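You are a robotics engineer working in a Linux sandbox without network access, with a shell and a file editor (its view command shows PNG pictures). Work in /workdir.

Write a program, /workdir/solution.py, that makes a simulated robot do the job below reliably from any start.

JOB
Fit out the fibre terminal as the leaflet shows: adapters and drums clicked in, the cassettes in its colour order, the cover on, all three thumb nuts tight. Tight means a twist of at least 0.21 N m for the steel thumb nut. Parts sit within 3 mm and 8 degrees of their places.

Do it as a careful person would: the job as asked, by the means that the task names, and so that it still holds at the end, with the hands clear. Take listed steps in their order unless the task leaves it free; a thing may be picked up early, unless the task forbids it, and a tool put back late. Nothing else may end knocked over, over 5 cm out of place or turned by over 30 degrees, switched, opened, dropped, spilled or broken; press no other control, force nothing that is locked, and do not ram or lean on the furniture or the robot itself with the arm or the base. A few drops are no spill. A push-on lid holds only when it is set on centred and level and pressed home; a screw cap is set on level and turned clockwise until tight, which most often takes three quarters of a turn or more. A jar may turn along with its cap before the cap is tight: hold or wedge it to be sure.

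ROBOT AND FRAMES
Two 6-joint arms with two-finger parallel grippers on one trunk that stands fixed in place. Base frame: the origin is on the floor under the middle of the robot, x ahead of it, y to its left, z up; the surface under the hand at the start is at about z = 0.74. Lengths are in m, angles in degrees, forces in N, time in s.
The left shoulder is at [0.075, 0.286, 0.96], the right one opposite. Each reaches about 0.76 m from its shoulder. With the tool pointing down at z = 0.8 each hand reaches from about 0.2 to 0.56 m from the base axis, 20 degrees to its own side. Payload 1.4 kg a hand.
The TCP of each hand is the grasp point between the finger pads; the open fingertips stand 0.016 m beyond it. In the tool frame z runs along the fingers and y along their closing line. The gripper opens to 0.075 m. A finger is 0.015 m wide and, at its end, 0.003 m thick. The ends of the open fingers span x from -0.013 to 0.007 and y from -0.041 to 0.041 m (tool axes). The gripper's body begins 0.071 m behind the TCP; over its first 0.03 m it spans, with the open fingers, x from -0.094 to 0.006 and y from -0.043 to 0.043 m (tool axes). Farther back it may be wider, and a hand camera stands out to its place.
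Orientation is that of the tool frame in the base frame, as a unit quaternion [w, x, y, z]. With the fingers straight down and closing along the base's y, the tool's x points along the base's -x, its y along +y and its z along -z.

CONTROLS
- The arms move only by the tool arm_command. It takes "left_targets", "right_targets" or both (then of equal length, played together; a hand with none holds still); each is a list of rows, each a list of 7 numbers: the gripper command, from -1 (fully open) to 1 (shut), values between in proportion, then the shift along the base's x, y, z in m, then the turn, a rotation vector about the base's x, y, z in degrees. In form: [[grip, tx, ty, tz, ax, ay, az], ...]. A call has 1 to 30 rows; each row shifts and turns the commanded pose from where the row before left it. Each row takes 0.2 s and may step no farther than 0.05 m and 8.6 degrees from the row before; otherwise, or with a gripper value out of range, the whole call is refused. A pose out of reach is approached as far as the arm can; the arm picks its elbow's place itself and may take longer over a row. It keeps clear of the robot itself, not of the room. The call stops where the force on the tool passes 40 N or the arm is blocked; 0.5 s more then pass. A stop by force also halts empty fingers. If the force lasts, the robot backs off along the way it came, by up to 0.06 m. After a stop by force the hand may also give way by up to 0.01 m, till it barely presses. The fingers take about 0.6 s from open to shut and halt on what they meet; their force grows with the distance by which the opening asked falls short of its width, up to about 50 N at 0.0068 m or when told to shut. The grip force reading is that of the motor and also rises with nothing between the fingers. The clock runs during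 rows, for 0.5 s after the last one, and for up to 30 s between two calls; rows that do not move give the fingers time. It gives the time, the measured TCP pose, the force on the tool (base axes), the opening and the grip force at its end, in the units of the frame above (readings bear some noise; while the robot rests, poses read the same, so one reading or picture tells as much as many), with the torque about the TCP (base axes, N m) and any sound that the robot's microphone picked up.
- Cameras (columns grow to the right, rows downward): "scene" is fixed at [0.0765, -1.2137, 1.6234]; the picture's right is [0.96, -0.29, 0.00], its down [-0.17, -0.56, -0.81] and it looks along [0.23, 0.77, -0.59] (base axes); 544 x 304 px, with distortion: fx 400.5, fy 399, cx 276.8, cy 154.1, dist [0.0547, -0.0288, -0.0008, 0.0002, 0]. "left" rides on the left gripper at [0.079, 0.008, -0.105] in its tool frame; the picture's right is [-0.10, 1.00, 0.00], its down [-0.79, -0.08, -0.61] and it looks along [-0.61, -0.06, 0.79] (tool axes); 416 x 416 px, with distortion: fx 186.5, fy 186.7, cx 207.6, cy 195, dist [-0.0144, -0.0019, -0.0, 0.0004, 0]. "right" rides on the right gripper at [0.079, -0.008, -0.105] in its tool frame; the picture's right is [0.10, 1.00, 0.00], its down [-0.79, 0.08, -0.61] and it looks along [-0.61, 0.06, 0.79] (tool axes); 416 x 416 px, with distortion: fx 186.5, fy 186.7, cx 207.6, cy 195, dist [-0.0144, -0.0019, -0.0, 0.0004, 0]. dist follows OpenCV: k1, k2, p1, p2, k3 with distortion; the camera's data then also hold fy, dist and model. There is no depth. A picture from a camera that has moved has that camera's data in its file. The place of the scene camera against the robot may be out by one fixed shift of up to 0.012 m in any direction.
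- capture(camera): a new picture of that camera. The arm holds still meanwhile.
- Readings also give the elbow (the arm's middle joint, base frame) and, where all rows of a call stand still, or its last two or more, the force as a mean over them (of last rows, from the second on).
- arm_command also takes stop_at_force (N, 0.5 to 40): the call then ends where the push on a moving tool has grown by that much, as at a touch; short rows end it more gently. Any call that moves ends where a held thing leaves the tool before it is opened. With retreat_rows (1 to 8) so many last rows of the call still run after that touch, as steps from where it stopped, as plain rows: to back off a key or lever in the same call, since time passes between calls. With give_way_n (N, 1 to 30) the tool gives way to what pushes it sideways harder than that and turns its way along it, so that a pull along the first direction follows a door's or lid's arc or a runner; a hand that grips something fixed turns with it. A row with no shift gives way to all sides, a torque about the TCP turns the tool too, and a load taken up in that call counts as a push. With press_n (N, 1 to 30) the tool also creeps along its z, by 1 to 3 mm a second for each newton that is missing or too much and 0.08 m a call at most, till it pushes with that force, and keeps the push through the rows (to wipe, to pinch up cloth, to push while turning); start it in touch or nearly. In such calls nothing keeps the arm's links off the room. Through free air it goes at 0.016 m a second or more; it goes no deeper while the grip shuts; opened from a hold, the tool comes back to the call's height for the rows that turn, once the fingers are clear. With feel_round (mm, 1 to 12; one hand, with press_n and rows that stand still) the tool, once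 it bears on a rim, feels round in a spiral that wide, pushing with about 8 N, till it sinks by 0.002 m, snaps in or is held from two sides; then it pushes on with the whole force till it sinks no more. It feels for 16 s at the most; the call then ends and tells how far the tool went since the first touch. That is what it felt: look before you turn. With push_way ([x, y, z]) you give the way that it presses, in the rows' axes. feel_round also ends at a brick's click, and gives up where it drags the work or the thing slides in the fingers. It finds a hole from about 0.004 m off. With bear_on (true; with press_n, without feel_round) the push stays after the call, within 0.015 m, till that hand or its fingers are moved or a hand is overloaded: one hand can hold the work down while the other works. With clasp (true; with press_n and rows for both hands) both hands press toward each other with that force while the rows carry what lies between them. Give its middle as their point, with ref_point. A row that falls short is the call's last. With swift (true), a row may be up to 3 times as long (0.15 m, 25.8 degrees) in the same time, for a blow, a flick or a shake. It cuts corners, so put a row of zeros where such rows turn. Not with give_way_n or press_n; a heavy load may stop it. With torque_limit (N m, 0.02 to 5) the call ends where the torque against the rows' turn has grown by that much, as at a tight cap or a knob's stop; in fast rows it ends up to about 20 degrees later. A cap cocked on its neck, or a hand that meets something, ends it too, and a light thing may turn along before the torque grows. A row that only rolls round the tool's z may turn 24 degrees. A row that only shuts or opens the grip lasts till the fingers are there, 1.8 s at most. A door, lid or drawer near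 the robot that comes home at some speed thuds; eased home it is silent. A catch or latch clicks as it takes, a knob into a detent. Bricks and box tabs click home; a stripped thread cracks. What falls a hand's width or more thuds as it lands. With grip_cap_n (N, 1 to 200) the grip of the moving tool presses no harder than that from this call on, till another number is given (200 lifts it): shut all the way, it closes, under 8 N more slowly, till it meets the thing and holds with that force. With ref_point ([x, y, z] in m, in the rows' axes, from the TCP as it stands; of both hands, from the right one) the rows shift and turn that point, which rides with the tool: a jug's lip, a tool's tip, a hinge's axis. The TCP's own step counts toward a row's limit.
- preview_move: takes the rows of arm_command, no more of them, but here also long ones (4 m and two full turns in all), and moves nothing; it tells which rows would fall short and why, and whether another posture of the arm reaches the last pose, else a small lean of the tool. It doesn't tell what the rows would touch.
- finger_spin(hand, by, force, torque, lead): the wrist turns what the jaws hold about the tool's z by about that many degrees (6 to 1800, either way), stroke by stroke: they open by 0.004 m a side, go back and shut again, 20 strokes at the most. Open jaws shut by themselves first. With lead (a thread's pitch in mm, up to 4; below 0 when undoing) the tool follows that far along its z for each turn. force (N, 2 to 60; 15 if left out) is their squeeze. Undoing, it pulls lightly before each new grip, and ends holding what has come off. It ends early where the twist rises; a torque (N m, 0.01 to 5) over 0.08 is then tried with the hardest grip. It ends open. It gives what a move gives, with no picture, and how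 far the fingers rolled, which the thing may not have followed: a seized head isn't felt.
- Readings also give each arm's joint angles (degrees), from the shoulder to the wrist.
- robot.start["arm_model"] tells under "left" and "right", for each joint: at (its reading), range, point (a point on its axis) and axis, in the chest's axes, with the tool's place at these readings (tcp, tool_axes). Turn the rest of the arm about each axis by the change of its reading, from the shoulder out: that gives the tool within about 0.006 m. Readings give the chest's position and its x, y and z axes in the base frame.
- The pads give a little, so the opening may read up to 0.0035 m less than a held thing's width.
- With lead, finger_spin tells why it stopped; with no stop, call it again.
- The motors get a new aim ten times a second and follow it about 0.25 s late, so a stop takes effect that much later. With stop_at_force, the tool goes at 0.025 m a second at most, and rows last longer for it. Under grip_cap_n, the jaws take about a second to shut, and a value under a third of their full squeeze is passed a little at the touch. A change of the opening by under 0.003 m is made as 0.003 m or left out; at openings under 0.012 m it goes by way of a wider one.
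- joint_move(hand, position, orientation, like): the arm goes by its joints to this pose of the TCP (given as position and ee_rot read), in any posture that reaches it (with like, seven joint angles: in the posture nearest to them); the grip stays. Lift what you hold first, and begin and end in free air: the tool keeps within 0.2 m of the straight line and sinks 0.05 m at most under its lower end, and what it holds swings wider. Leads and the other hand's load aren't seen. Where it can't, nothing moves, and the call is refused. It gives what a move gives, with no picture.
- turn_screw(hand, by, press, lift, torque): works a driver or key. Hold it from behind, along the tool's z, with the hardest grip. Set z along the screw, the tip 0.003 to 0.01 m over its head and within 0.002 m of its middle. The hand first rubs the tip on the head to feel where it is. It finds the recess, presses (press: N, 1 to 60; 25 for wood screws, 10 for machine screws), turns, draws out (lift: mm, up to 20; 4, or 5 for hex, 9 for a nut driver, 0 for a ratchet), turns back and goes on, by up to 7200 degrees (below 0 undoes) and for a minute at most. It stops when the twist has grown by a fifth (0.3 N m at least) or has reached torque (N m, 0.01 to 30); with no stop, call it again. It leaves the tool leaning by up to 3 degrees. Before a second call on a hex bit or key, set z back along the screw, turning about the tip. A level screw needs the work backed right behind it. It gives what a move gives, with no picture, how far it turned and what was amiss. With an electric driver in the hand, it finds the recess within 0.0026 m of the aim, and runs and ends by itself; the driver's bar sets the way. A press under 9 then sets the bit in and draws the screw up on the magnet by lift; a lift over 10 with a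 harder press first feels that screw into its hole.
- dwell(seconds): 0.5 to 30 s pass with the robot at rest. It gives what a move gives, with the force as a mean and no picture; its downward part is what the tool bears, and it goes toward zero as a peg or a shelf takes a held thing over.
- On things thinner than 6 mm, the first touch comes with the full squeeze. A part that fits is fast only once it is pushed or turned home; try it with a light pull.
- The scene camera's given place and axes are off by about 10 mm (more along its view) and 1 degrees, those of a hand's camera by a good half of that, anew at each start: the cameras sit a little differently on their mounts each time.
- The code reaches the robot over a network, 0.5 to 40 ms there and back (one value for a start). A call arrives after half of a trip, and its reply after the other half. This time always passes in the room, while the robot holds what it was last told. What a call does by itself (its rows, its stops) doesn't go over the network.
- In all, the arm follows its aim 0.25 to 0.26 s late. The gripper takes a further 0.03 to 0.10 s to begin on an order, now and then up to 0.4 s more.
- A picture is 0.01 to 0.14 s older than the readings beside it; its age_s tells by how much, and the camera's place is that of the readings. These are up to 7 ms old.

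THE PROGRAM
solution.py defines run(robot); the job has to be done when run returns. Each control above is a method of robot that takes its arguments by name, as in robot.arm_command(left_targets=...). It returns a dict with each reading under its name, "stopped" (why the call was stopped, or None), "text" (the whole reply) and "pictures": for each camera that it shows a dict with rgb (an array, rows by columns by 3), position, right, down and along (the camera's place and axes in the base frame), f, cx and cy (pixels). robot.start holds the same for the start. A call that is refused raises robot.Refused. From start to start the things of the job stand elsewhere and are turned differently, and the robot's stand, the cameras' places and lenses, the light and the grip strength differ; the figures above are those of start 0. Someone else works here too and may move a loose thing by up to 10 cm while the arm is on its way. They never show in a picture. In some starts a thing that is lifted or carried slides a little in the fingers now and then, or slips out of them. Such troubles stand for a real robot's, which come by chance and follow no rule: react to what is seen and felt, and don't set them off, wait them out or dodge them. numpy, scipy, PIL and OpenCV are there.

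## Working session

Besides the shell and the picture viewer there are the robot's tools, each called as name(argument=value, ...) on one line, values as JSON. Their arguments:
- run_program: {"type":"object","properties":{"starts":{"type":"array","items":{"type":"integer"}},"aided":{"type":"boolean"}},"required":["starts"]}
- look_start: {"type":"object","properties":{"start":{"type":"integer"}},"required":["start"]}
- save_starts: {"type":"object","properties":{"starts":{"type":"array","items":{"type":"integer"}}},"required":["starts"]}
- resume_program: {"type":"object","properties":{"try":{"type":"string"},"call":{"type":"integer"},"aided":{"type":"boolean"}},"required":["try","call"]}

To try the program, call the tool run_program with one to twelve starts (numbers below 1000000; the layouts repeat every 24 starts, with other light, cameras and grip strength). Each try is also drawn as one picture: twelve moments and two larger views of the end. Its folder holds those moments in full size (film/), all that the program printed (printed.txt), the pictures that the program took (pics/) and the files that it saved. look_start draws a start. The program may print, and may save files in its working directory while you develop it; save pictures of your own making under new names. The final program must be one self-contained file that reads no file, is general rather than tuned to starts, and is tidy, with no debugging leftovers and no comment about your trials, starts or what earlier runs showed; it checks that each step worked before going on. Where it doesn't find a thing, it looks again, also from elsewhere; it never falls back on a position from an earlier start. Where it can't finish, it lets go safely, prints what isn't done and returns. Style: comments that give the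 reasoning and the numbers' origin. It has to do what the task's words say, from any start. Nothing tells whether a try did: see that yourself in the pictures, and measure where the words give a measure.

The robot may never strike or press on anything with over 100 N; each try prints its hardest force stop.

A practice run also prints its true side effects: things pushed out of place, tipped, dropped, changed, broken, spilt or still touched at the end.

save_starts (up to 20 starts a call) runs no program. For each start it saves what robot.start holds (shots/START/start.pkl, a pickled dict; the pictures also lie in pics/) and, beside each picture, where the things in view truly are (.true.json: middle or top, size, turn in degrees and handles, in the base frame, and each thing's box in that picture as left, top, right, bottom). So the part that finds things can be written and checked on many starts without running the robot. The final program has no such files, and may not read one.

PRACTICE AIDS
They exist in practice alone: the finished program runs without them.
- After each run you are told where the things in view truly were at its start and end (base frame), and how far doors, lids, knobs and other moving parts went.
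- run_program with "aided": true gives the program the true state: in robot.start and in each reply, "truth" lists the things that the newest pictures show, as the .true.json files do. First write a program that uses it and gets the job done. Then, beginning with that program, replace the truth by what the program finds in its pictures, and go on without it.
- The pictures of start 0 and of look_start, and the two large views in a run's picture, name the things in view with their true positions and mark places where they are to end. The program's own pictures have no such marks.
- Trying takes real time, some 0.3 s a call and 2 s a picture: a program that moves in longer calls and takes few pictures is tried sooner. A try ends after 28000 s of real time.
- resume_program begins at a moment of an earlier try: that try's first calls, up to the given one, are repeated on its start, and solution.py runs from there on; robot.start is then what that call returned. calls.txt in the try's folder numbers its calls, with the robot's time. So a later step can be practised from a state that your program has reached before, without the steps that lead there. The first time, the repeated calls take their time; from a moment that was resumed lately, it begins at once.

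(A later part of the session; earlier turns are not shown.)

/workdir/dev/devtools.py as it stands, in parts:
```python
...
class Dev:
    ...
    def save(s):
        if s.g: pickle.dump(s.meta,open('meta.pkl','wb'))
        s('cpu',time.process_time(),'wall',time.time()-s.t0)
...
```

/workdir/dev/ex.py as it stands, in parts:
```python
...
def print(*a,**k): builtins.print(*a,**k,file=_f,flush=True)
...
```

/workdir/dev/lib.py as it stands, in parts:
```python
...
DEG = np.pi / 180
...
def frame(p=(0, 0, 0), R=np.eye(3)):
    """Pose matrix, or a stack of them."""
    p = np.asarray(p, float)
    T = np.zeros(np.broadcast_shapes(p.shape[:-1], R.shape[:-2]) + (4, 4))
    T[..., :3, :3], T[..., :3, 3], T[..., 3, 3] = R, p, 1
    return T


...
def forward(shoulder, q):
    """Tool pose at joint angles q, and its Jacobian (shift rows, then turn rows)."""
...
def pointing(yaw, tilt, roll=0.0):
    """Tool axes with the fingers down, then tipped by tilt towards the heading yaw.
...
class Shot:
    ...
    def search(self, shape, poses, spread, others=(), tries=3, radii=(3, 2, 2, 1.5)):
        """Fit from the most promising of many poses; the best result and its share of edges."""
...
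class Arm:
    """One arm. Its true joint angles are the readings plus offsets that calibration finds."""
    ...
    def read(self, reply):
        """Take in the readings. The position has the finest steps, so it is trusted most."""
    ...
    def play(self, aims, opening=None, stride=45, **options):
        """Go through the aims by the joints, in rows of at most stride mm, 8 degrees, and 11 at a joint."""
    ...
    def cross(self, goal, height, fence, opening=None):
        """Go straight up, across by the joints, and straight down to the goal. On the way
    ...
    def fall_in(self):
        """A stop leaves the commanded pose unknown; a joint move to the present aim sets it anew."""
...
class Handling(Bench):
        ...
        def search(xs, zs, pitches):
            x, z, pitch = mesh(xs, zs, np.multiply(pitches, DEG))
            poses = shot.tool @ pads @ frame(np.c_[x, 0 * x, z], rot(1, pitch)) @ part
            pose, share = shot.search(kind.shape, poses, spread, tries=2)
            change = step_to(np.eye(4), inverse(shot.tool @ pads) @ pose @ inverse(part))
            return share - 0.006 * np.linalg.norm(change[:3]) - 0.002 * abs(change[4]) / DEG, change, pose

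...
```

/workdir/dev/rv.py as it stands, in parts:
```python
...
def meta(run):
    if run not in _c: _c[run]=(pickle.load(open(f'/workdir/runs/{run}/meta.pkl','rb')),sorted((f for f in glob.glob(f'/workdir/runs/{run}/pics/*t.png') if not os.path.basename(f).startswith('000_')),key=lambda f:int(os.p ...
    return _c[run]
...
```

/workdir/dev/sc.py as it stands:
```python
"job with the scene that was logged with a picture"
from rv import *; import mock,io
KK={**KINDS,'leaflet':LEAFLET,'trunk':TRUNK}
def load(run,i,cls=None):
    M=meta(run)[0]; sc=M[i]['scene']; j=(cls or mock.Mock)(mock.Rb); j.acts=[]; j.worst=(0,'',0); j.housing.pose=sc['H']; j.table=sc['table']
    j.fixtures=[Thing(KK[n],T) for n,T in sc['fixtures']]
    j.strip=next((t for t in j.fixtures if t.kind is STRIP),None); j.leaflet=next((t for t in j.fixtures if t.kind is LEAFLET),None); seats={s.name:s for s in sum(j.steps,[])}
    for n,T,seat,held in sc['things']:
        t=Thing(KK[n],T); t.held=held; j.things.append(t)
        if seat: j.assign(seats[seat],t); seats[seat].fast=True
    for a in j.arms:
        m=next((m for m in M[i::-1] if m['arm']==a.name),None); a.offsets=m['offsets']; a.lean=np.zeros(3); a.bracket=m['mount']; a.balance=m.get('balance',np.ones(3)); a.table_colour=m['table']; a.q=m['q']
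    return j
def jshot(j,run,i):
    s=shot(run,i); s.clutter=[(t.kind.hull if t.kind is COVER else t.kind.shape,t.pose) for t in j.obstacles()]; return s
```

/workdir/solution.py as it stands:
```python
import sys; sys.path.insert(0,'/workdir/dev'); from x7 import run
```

```bash
cd /workdir/dev; export OMP_NUM_THREADS=1; cat > /tmp/t.py <<'E'
from sc import *
import glob,os,re,collections
np.set_printoptions(precision=1,suppress=True,linewidth=200)
rows=[]
for r in sorted(glob.glob('../runs/02[456]_*')):
    M=pickle.load(open(r+'/meta.pkl','rb')); byt={round(m['time'],1):(i,m) for i,m in enumerate(M)}
    times=np.array([m['time'] for m in M]); cmd={}; L=open(r+'/calls.log').read().splitlines()
    for n,l in enumerate(L):
        w=l.split()
        if len(w)<5 or w[2] not in('arm','joi'): continue
        v=[np.array(x.replace(',',' ').split(),float) for x in re.findall(r'\[([-0-9., e+]*)\]',l)[:5]]
        a=w[3]; pos=v[2]
        if a not in cmd or w[2]=='joi' or 'stopped' in l: cmd[a]=pos.copy(); continue
        cmd[a]=cmd[a]+v[0]
        if n+1<len(L) and ' dwe ' in L[n+1]:
            i=np.searchsorted(times,float(w[1])); 
            if i<len(M) and M[i]['arm'][0]==a and M[i]['time']<float(w[1])+25:
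                q=M[i]['q']; p=forward(SHOULDERS[M[i]['arm']],q)[0][:3,3]; d=p-cmd[a]; u=np.array([np.cos(q[0]),np.sin(q[0]),0])
                if np.linalg.norm(p-pos)<25: rows.append((int(r[-3:]),int(w[0]),int(w[4]),(q[2]-STRAIGHT_ELBOW)/DEG,q[3]/DEG,q[4]/DEG,q[5]/DEG,d@u,d[2],float(re.search(r'\] ([-0-9.]+) ([-0-9.]+) *$',l).group(2)) if re.search(r'\] ([-0-9.]+) ([-0-9.]+) *$',l) else 0))
R=np.array(rows); np.save('/tmp/R.npy',R); R=R[(R[:,2]>=4)&(R[:,9]<5)]
for a,b in ((0,17),(17,20),(20,23),(23,26),(26,29),(29,32),(32,36),(36,45),(45,70),(70,170)):
    o=[]
    for lo,hi in ((-90,50),(50,65),(65,72),(72,90)):
        s=R[(R[:,3]>=a)&(R[:,3]<b)&(R[:,4]>=lo)&(R[:,4]<hi)]
        o.append(f'{len(s):4d} {s[:,7].mean():5.1f}+-{s[:,7].std():4.1f} >9:{np.sum(abs(s[:,7])>9):2d} |' if len(s) else ' '*24+'|')
    print(f'{a:3d}-{b:3d}',*o)
print(R[abs(R[:,7])>11][:,:9])
E
PYTHONPATH=.:$PYTHONPATH python /tmp/t.py | cut -c1-200
```

```text
  0- 17    2   1.0+- 0.0 >9: 0 |    1   0.4+- 0.0 >9: 0 |    1   2.8+- 0.0 >9: 0 |    3   4.0+- 0.5 >9: 0 |
 17- 20    6  -1.4+- 1.5 >9: 0 |    5  -0.7+- 1.9 >9: 0 |    8   7.1+-12.7 >9: 2 |   25   3.8+- 7.4 >9: 3 |
 20- 23   13   1.6+- 2.6 >9: 0 |   12  -0.5+- 2.4 >9: 0 |    8  -0.1+- 2.0 >9: 0 |   28   4.8+- 9.4 >9: 6 |
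 23- 26   17   0.7+- 3.0 >9: 0 |   12   0.3+- 1.3 >9: 0 |   11  -0.3+- 2.6 >9: 0 |   21   1.9+- 3.3 >9: 1 |
 26- 29   23   0.9+- 1.6 >9: 0 |   66   0.7+- 1.4 >9: 0 |   58   1.0+- 1.6 >9: 0 |   73  -0.2+- 3.8 >9: 4 |
 29- 32   40   0.9+- 2.1 >9: 0 |  172  -0.1+- 1.9 >9: 0 |  183   0.9+- 1.7 >9: 0 |  115   1.1+- 3.1 >9: 3 |
 32- 36   66   1.3+- 2.2 >9: 0 |  269   0.9+- 2.0 >9: 0 |  181   0.1+- 2.5 >9: 2 |  136   0.1+- 2.4 >9: 0 |
 36- 45  191   0.2+- 2.2 >9: 0 |  289  -0.1+- 3.2 >9: 7 |  134   0.3+- 2.3 >9: 0 |  202  -0.1+- 2.6 >9: 5 |
 45- 70  241   1.0+- 2.1 >9: 0 |  445   0.6+- 2.2 >9: 0 |  221   0.2+- 2.0 >9: 0 |  139   0.1+- 2.6 >9: 0 |
 70-170  777   1.0+- 2.0 >9: 0 |  181   0.2+- 2.5 >9: 0 |  159   0.3+- 1.8 >9: 0 |   95   0.9+- 2.4 >9: 0 |
[[ 303.  1848.    26.    19.5   79.   -15.7 -104.7   19.9    7.1]
 [ 303.  1859.    14.    38.6   57.3   -7.2  -21.4  -26.9   -1.2]
 [ 305.  1528.    28.    24.8   81.   -18.7 -107.8   13.4    5.5]
 [ 313.   708.    19.    41.    53.    18.7   96.   -11.7    6.1]
 [ 313.   718.    22.    40.3   72.     7.6   64.   -11.6    3.8]
 [ 313.   727.    19.    40.1   53.6   18.6   95.7  -11.5   10.6]
 [ 313.   746.    19.    39.9   53.8   19.    95.7  -11.6   10.7]
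 [ 313.   756.    22.    39.7   72.5    7.5   64.3  -12.     4.2]
 [ 313.   766.    19.    40.1   53.8   18.7   95.7  -12.4    7.3]
 [ 313.   786.    19.    38.9   54.6   18.6   95.9  -11.3   10.7]
 [ 314.  1406.    28.    19.8   83.1  -15.4 -104.5   23.2   11. ]
 [ 324.    64.    13.    30.1   76.7    0.6  -57.8   21.6   -2.6]
 [ 324.  1280.    14.    18.5   69.6   35.3   88.7   31.4    3.4]
 [ 324.  1331.    12.    30.    75.   -32.9 -107.6   15.3   -1.4]
 [ 324.  1410.    28.    22.6   75.   -13.6 -104.9   26.2    8.3]
 [ 329.   701.    30.    20.9   79.7  -19.4 -105.3   14.4    7.8]
 [ 329.  1400.    28.    21.1   80.   -17.9 -109.1   23.7    6.2]
 [ 348.  1292.    14.    18.9   71.1   35.    89.6   26.3   12.3]
 [ 348.  1325.    16.    20.5   72.    35.    88.4   16.2    7.5]
 [ 348.  1462.    25.    21.2   74.2  -14.4 -105.5   35.1   30.1]
 [ 348.  1470.     4.    18.8   72.   -15.8  -90.6   27.3    3.9]]
```

```bash
cd /workdir/dev; cat > x9.py <<'E'
from lib import *; import lib,builtins
def run(robot):
    np.set_printoptions(precision=1,suppress=True,linewidth=200)
    f=open('log.txt','w'); P=lambda *a: builtins.print(*a,file=f,flush=True)
    arm=Arm(robot,'right'); L=Arm(robot,'left')
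    L.cross(frame([270,420,230],pointing(25*DEG,0)),112,np.inf)
    last=[None]; ac=robot.arm_command
    class W:
        Refused=robot.Refused
        def arm_command(s,**k): last[0]=ac(**k); return last[0]
        def joint_move(s,**k): last[0]=robot.joint_move(**k); return last[0]
    arm.robot=W()
    def go(q,tag,n=1):
        q=np.array(q,float)*DEG
        try:
            arm.play([q]); o=[(arm.q-q)/DEG]
            for _ in range(n): arm.play([q]); o.append((arm.q-q)[1:4]/DEG)
            extra=[l[:150] for l in last[0]['text'].splitlines() if not l.startswith(('left','right','chest','time','stops so','truth'))]
            if tag: P(tag,q/DEG,*o,arm.force,extra)
        except Stopped as e: P(tag,'STOP',e); arm.fall_in()
    go([26,45,60,60,0,0],'')
    go([27.6,57.7,41.4,73.3,16.8,83.4],'a')
    go([26.1,61.8,33.5,81.4,-14.8,-105.9],'b',6)
    go([26.1,57.8,41.1,73.6,-15.2,-90.3],'c',3)
    for j6,j5 in ((-105,-15),(0,0),(89,35),(105,15)):
        for bend in (20,30,45):
            go([26,45,60,60,j5,j6],'')
            for j4 in (68,74,80,86):
                go([26,71.8-bend/2,bend+13.8,j4,j5,j6],f'bend{bend}',1)
    builtins.print('ok')
E
cp ../solution.py /tmp/stub7.py; sed -i 's/x7/x9/' ../solution.py; cat ../solution.py
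```

```text
import sys; sys.path.insert(0,'/workdir/dev'); from x9 import run
```

run_program(starts=[348], aided=true)

```text
start 348: the program ran to its end; ended at 123 s after 136 calls; force stops 0; side effects: none; picture: runs/027_start348/film.png
truly, at the start (base frame, m): terminal housing middle [0.572, 0.006, 0.777], turned -175.0 degrees; splitter cartridge middle [0.433, 0.335, 0.746], turned -87.0 degrees; blue splice cassette middle [0.457, 0.497, 0.744], turned 101.0 degrees; orange splice cassette middle [0.689, 0.227, 0.744], turned -104.0 degrees; green splice cassette middle [0.563, 0.235, 0.744], turned -114.0 degrees; brown splice cassette middle [0.801, 0.289, 0.744], turned 76.0 degrees; desiccant capsule middle [0.421, -0.239, 0.755], turned 62.0 degrees; cable grommet middle [0.627, -0.163, 0.751], turned 169.0 degrees; cable grommet middle [0.459, -0.201, 0.751], turned 180.0 degrees; cable grommet middle [0.362, -0.315, 0.751], turned 179.0 degrees; clear cover middle [0.6, -0.325, 0.768], turned -87.0 degrees; single adapter middle [0.394, 0.184, 0.753], turned -90.0 degrees; twin adapter middle [0.399, 0.232, 0.753], turned -98.0 degrees; twin adapter middle [0.456, 0.18, 0.745], turned -86.0 degrees; twin adapter middle [0.395, 0.092, 0.753], turned -90.0 degrees; twin adapter middle [0.395, 0.003, 0.75], turned -88.0 degrees
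truly, at the end (base frame, m): terminal housing middle [0.572, 0.006, 0.777], turned -175.0 degrees; splitter cartridge middle [0.433, 0.335, 0.746], turned -87.0 degrees; blue splice cassette middle [0.457, 0.497, 0.744], turned 101.0 degrees; orange splice cassette middle [0.689, 0.227, 0.744], turned -104.0 degrees; green splice cassette middle [0.563, 0.235, 0.744], turned -114.0 degrees; brown splice cassette middle [0.801, 0.289, 0.744], turned 76.0 degrees; desiccant capsule middle [0.421, -0.239, 0.755], turned 62.0 degrees; cable grommet middle [0.627, -0.163, 0.751], turned 169.0 degrees; cable grommet middle [0.459, -0.201, 0.751], turned 180.0 degrees; cable grommet middle [0.362, -0.315, 0.751], turned 179.0 degrees; clear cover middle [0.6, -0.325, 0.768], turned -87.0 degrees; single adapter middle [0.394, 0.184, 0.753], turned -90.0 degrees; twin adapter middle [0.399, 0.232, 0.753], turned -98.0 degrees; twin adapter middle [0.456, 0.18, 0.745], turned -86.0 degrees; twin adapter middle [0.395, 0.092, 0.753], turned -90.0 degrees; twin adapter middle [0.395, 0.003, 0.75], turned -88.0 degrees
ok
```

```bash
cd /workdir; sed -E 's/ +/ /g; s/\[ /[/g; s/ \]/]/g' runs/027_start348/log.txt | cut -c1-230
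```

```text
a [27.6 57.7 41.4 73.3 16.8 83.4] [-0.2 -0.1 0.1 -0.3 -0.4 -0.4] [-0.1 0.1 -0.3] [-1.4 -1.2 -0.9] []
b [26.1 61.8 33.5 81.4 -14.8 -105.9] [0.2 -0.2 0.5 -7.7 0.2 0.5] [-0.2 0.6 -7.6] [-0.2 0.6 -7.6] [-0.2 0.7 -7.6] [-0.2 0.7 -7.6] [-0.2 0.7 -7.6] [-0.2 0.7 -7.6] [1.3 0.7 -0.7] []
c [26.1 57.8 41.1 73.6 -15.2 -90.3] [0.1 1. -1.4 0.4 0.3 -0.5] [1. -0.6 0.4] [0.9 -0.6 0.4] [0.9 -0.6 0.4] [5.7 2.2 0.3] []
bend20 [26. 61.8 33.8 68. -15. -105.] [0.1 -0.9 0.8 -0.8 0.2 0.1] [-0.3 0.8 -0.2] [-6.4 -3.4 -1.6] []
bend20 [26. 61.8 33.8 74. -15. -105.] [0.2 0.5 -0.3 -1.2 0. 0.1] [0. -0.2 -1.4] [-3.5 -1.3 -0.8] []
bend20 [26. 61.8 33.8 80. -15. -105.] [0.2 -0.2 0.5 -6.6 -0.1 0.1] [-0.3 0.1 -6.8] [-4.6 -2.9 -2.4] []
bend20 [26. 61.8 33.8 86. -15. -105.] [0. 0.6 -1.3 -12.8 -0.2 -0.] [0.7 -1.2 -12.8] [0.4 0.8 -2.5] []
bend30 [26. 56.8 43.8 68. -15. -105.] [0.1 -0.8 1.5 -0.9 0. 0.] [-0.8 0.5 -0.3] [-7.4 -2.5 -1.9] []
bend30 [26. 56.8 43.8 74. -15. -105.] [-0. -0.2 -0.2 0.1 -0.1 0.] [-0.2 -0.2 0.1] [-3.7 -1.6 -0.7] []
bend30 [26. 56.8 43.8 80. -15. -105.] [0.1 -0.1 -0.2 -3.4 -0.1 -0.] [-0.1 -0.3 -3.4] [-3.6 -2. -1.6] []
bend30 [26. 56.8 43.8 86. -15. -105.] [0.2 -0. 0.1 -9. -0. 0.1] [-0.1 0.2 -9.] [-2.8 -1.6 -1.4] []
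bend45 [26. 49.3 58.8 68. -15. -105.] [0.1 -0.4 0.4 -0.1 -0.1 0.] [-0.4 0.4 -0.1] [-2.2 -1.2 -0.3] []
bend45 [26. 49.3 58.8 74. -15. -105.] [0.1 -0.4 0.3 -0.5 -0.4 0.] [-0.3 0.3 -0.4] [-0.2 -0.3 -0.2] []
bend45 [26. 49.3 58.8 80. -15. -105.] [0.1 -0.3 0.5 -0.7 -0.1 0.1] [-0.2 0.6 -0.7] [-0.4 0.4 0.3] []
bend45 [26. 49.3 58.8 86. -15. -105.] [0.1 -0.2 0.3 -6.5 -0.3 0.1] [-0.2 0.2 -6.5] [-2.8 -1.6 -1.8] []
bend20 [26. 61.8 33.8 68. 0. 0.] [-0.1 0.1 -0.6 -0.3 -0.1 -0.3] [-0.4 0. 0.1] [-7.7 -4. -1.3] []
bend20 [26. 61.8 33.8 74. 0. 0.] [-0.3 0.1 0.4 -0.6 -0.2 -0.] [0.3 0.3 -0.5] [-2.5 -1.3 -0.9] []
bend20 [26. 61.8 33.8 80. 0. 0.] [-0.1 0.1 0.5 -5.3 -0.2 0.1] [0.1 0.5 -5.3] [4.2 1.7 0.] []
bend20 [26. 61.8 33.8 86. 0. 0.] [-0.1 -0.3 1. -11.7 -0.3 0.1] [0.1 0.4 -11.4] [-1.1 -0.5 -2.2] []
bend30 [26. 56.8 43.8 68. 0. 0.] [-0.1 -0.3 0.7 -0.5 -0.1 -0.] [-0.3 0.7 -0.4] [-5.5 -3. -2.7] []
bend30 [26. 56.8 43.8 74. 0. 0.] [-0.1 -0.1 0.7 -0.8 -0.3 0.1] [-0.1 0.7 -0.8] [1.6 1.2 0.1] []
bend30 [26. 56.8 43.8 80. 0. 0.] [-0.1 -0.2 -0.3 -2.7 -0.4 0.1] [-0.2 -0.3 -2.7] [-3. -2.2 -0.7] []
bend30 [26. 56.8 43.8 86. 0. 0.] [0. 0.2 -0.5 -8.5 -0.2 0.] [0.2 -0.7 -8.4] [-1.8 -1.3 -1.2] []
bend45 [26. 49.3 58.8 68. 0. 0.] [-0.1 -0.8 0.9 -0.9 -0. 0.1] [-0.7 0.9 -0.9] [4.7 1.8 0.] []
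bend45 [26. 49.3 58.8 74. 0. 0.] [-0. -0.4 0.6 -0.6 -0.2 0.1] [-0.4 0.7 -0.6] [-0.6 -0.3 0.1] []
bend45 [26. 49.3 58.8 80. 0. 0.] [-0. -0.4 0.9 -0.6 -0.4 0.1] [-0.4 0.7 -0.5] [-2.6 -0.8 -0.1] []
bend45 [26. 49.3 58.8 86. 0. 0.] [-0.1 -0.4 0.7 -5.8 -0.4 0.1] [-0.4 0.7 -5.8] [-2.4 -0.8 -1.] []
bend20 [26. 61.8 33.8 68. 35. 89.] [-0.1 -1.6 2.5 -2.2 -0.1 -0.2] [-2. 3.1 -1.7] [-8. -4.2 -1.4] []
bend20 [26. 61.8 33.8 74. 35. 89.] [-0.1 -0.5 0.7 -1. -0.3 -0.2] [-0.4 1. -0.9] [0.9 1.1 0.6] []
bend20 [26. 61.8 33.8 80. 35. 89.] [-0.1 -0.3 1.5 -2.9 -0.1 -0.1] [-0.3 1.5 -3.] [4.5 1.6 0.5] []
bend20 [26. 61.8 33.8 86. 35. 89.] [-0. -0.4 1.1 -8.9 -0.2 0.1] [-0.5 1.1 -9.2] [-9.8 -6.7 -4.3] []
bend30 [26. 56.8 43.8 68. 35. 89.] [-0.2 -0.3 1.2 -0.6 0. -0.1] [-0.2 1.1 -0.4] [-6.1 -3.3 -2.6] []
bend30 [26. 56.8 43.8 74. 35. 89.] [-0.2 0.1 0.3 -0.8 -0.1 -0.] [-0. 0.3 -0.7] [1.7 0.2 -0.4] []
bend30 [26. 56.8 43.8 80. 35. 89.] [-0. 0. 0.3 -0.7 -0.4 0.1] [-0. 0.3 -0.7] [-1.8 -1.2 -0.6] []
bend30 [26. 56.8 43.8 86. 35. 89.] [0.1 0.2 -0.2 -6.5 -0.1 0.1] [0.2 -0.2 -6.5] [-2.9 -2.7 -2.4] []
bend45 [26. 49.3 58.8 68. 35. 89.] [-0.2 -0.6 0.3 -0.4 -0.1 0.1] [-0.6 0.3 -0.2] [-2.7 -1.3 -0.5] []
bend45 [26. 49.3 58.8 74. 35. 89.] [-0. -0.2 -0. 0.1 -0.3 0.1] [-0.2 -0. 0.1] [-2.2 -1.6 -1.1] []
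bend45 [26. 49.3 58.8 80. 35. 89.] [0.1 -0.1 0.2 -0.2 -0.2 0.1] [-0.2 0.2 -0.2] [0.2 0.4 -0.4] []
bend45 [26. 49.3 58.8 86. 35. 89.] [-0.1 -0.2 0.4 -4.1 -0.3 0.] [-0.1 0.7 -4.] [-3. -1.2 -1.3] []
bend20 [26. 61.8 33.8 68. 15. 105.] [-0.1 -0.7 0.6 -0.8 0. -0.3] [-1.2 1.1 -0.3] [-8.3 -3.3 -1.9] []
bend20 [26. 61.8 33.8 74. 15. 105.] [-0.1 -0.7 1.3 -1. -0.1 -0.] [-0.6 1.3 -0.6] [-5.2 -3.2 -1.9] []
bend20 [26. 61.8 33.8 80. 15. 105.] [-0. -0.9 1.9 -4.5 -0.2 -0.] [-0.9 1.4 -4.6] [-4.2 -2.3 -1.] []
bend20 [26. 61.8 33.8 86. 15. 105.] [-0.2 -1.1 2.2 -10.2 -0.2 -0.] [-0.9 1.4 -10.4] [-5.8 -2.3 -2.3] []
bend30 [26. 56.8 43.8 68. 15. 105.] [-0. -1.1 2.7 -1.7 -0. 0.] [-1.1 2.1 -1.3] [-2.6 -1.1 0.4] []
bend30 [26. 56.8 43.8 74. 15. 105.] [0.1 -0.6 1.1 -1.1 -0.2 0.1] [-0.6 1.1 -0.7] [-2.2 -0.8 -0.2] []
bend30 [26. 56.8 43.8 80. 15. 105.] [0.1 -0.6 1. -1.6 -0.2 0.2] [-0.6 1. -1.6] [-0.9 -0.4 0.] []
bend30 [26. 56.8 43.8 86. 15. 105.] [0. -0.5 0.8 -7.4 -0.4 0.2] [-0.5 0.7 -7.5] [-2.9 -1.1 -1.3] []
bend45 [26. 49.3 58.8 68. 15. 105.] [0.1 -0.8 1.4 -1. -0.2 -0.1] [-0.8 1.1 -0.9] [-1.7 -0.4 -0.1] []
bend45 [26. 49.3 58.8 74. 15. 105.] [-0.1 -0.2 0.3 -0.8 -0.4 -0.] [-0.2 0.5 -0.7] [2.2 0.4 -0.1] []
bend45 [26. 49.3 58.8 80. 15. 105.] [-0. -0.1 0.3 -0.8 -0.3 -0.1] [-0.1 0.3 -0.8] [0.1 1.1 1.] []
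bend45 [26. 49.3 58.8 86. 15. 105.] [0.1 -0. 0.5 -5.1 -0.1 -0.1] [-0. 0.5 -5.1] [0.5 0.1 -0.6] []
```

```bash
cd /workdir; wc -l src/*; ls dev
```

```text
   193 src/a_base.py
   113 src/b_shapes.py
   265 src/c_parts.py
   495 src/d_vision.py
   237 src/e_arm.py
   442 src/f_bench.py
   570 src/g_hands.py
   618 src/h_plan.py
  2933 total
__pycache__
ba.py
ba2.py
body.pkl
cal.pkl
cl
cm.py
col.pkl
devtools.py
drops.pkl
e1.py
e2.py
e3.py
e4.py
e5.py
e6.py
e7.py
e8.py
e9.py
ed.py
ex.py
geo.py
grips018.pkl
gs.py
gs2.py
h0.pkl
h1.pkl
h2
h2_0.pkl
h2_1.pkl
k2.py
kin.py
lab.pkl
lg
lib.py
lies0.pkl
lies1.pkl
ls.py
m1.out
m2.out
mock.py
mounts.pkl
mv.py
o1.txt
o2.txt
pv.py
rv.py
sc.py
sm
sq
st.py
st2.py
st3.py
stock_1.bak
stock_1.pkl
stock_96.bak
stock_96.pkl
stock_all.pkl
sv.py
sv007.pkl
t1.py
t10.py
t11.py
t12.py
t13.py
t14.py
t15.py
t16.py
t17.py
t18.py
t19.py
t2.py
t20.py
t21.py
t22.py
t23.py
t24.py
t25.py
t26.py
t27.py
t28.py
t29.out
t29.py
t29b.py
t3.py
t30.py
t31.py
t32.py
t33.py
t34.py
t35.py
t36.py
t37.py
t38.py
t39.py
t4.py
t40.py
t41.py
t42.py
t43.py
t44.py
t45.py
t46.py
t47.py
t48.py
t49.py
t5.py
t50.py
t51.py
t52.py
t53.py
t6.py
t60.py
t61.py
t62.py
t63.py
t64.py
t65.py
t66.py
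t67.py
t7.py
t70.py
t71.py
t72.py
t73.py
t74.py
t75.py
t76.py
t77.py
t78.py
t79.py
t8.py
t9.py
ts.py
u.py
x1.py
x2.py
x3.py
x4.py
x5.py
x6.py
x7.py
x8.py
x9.py
zoom.py
```

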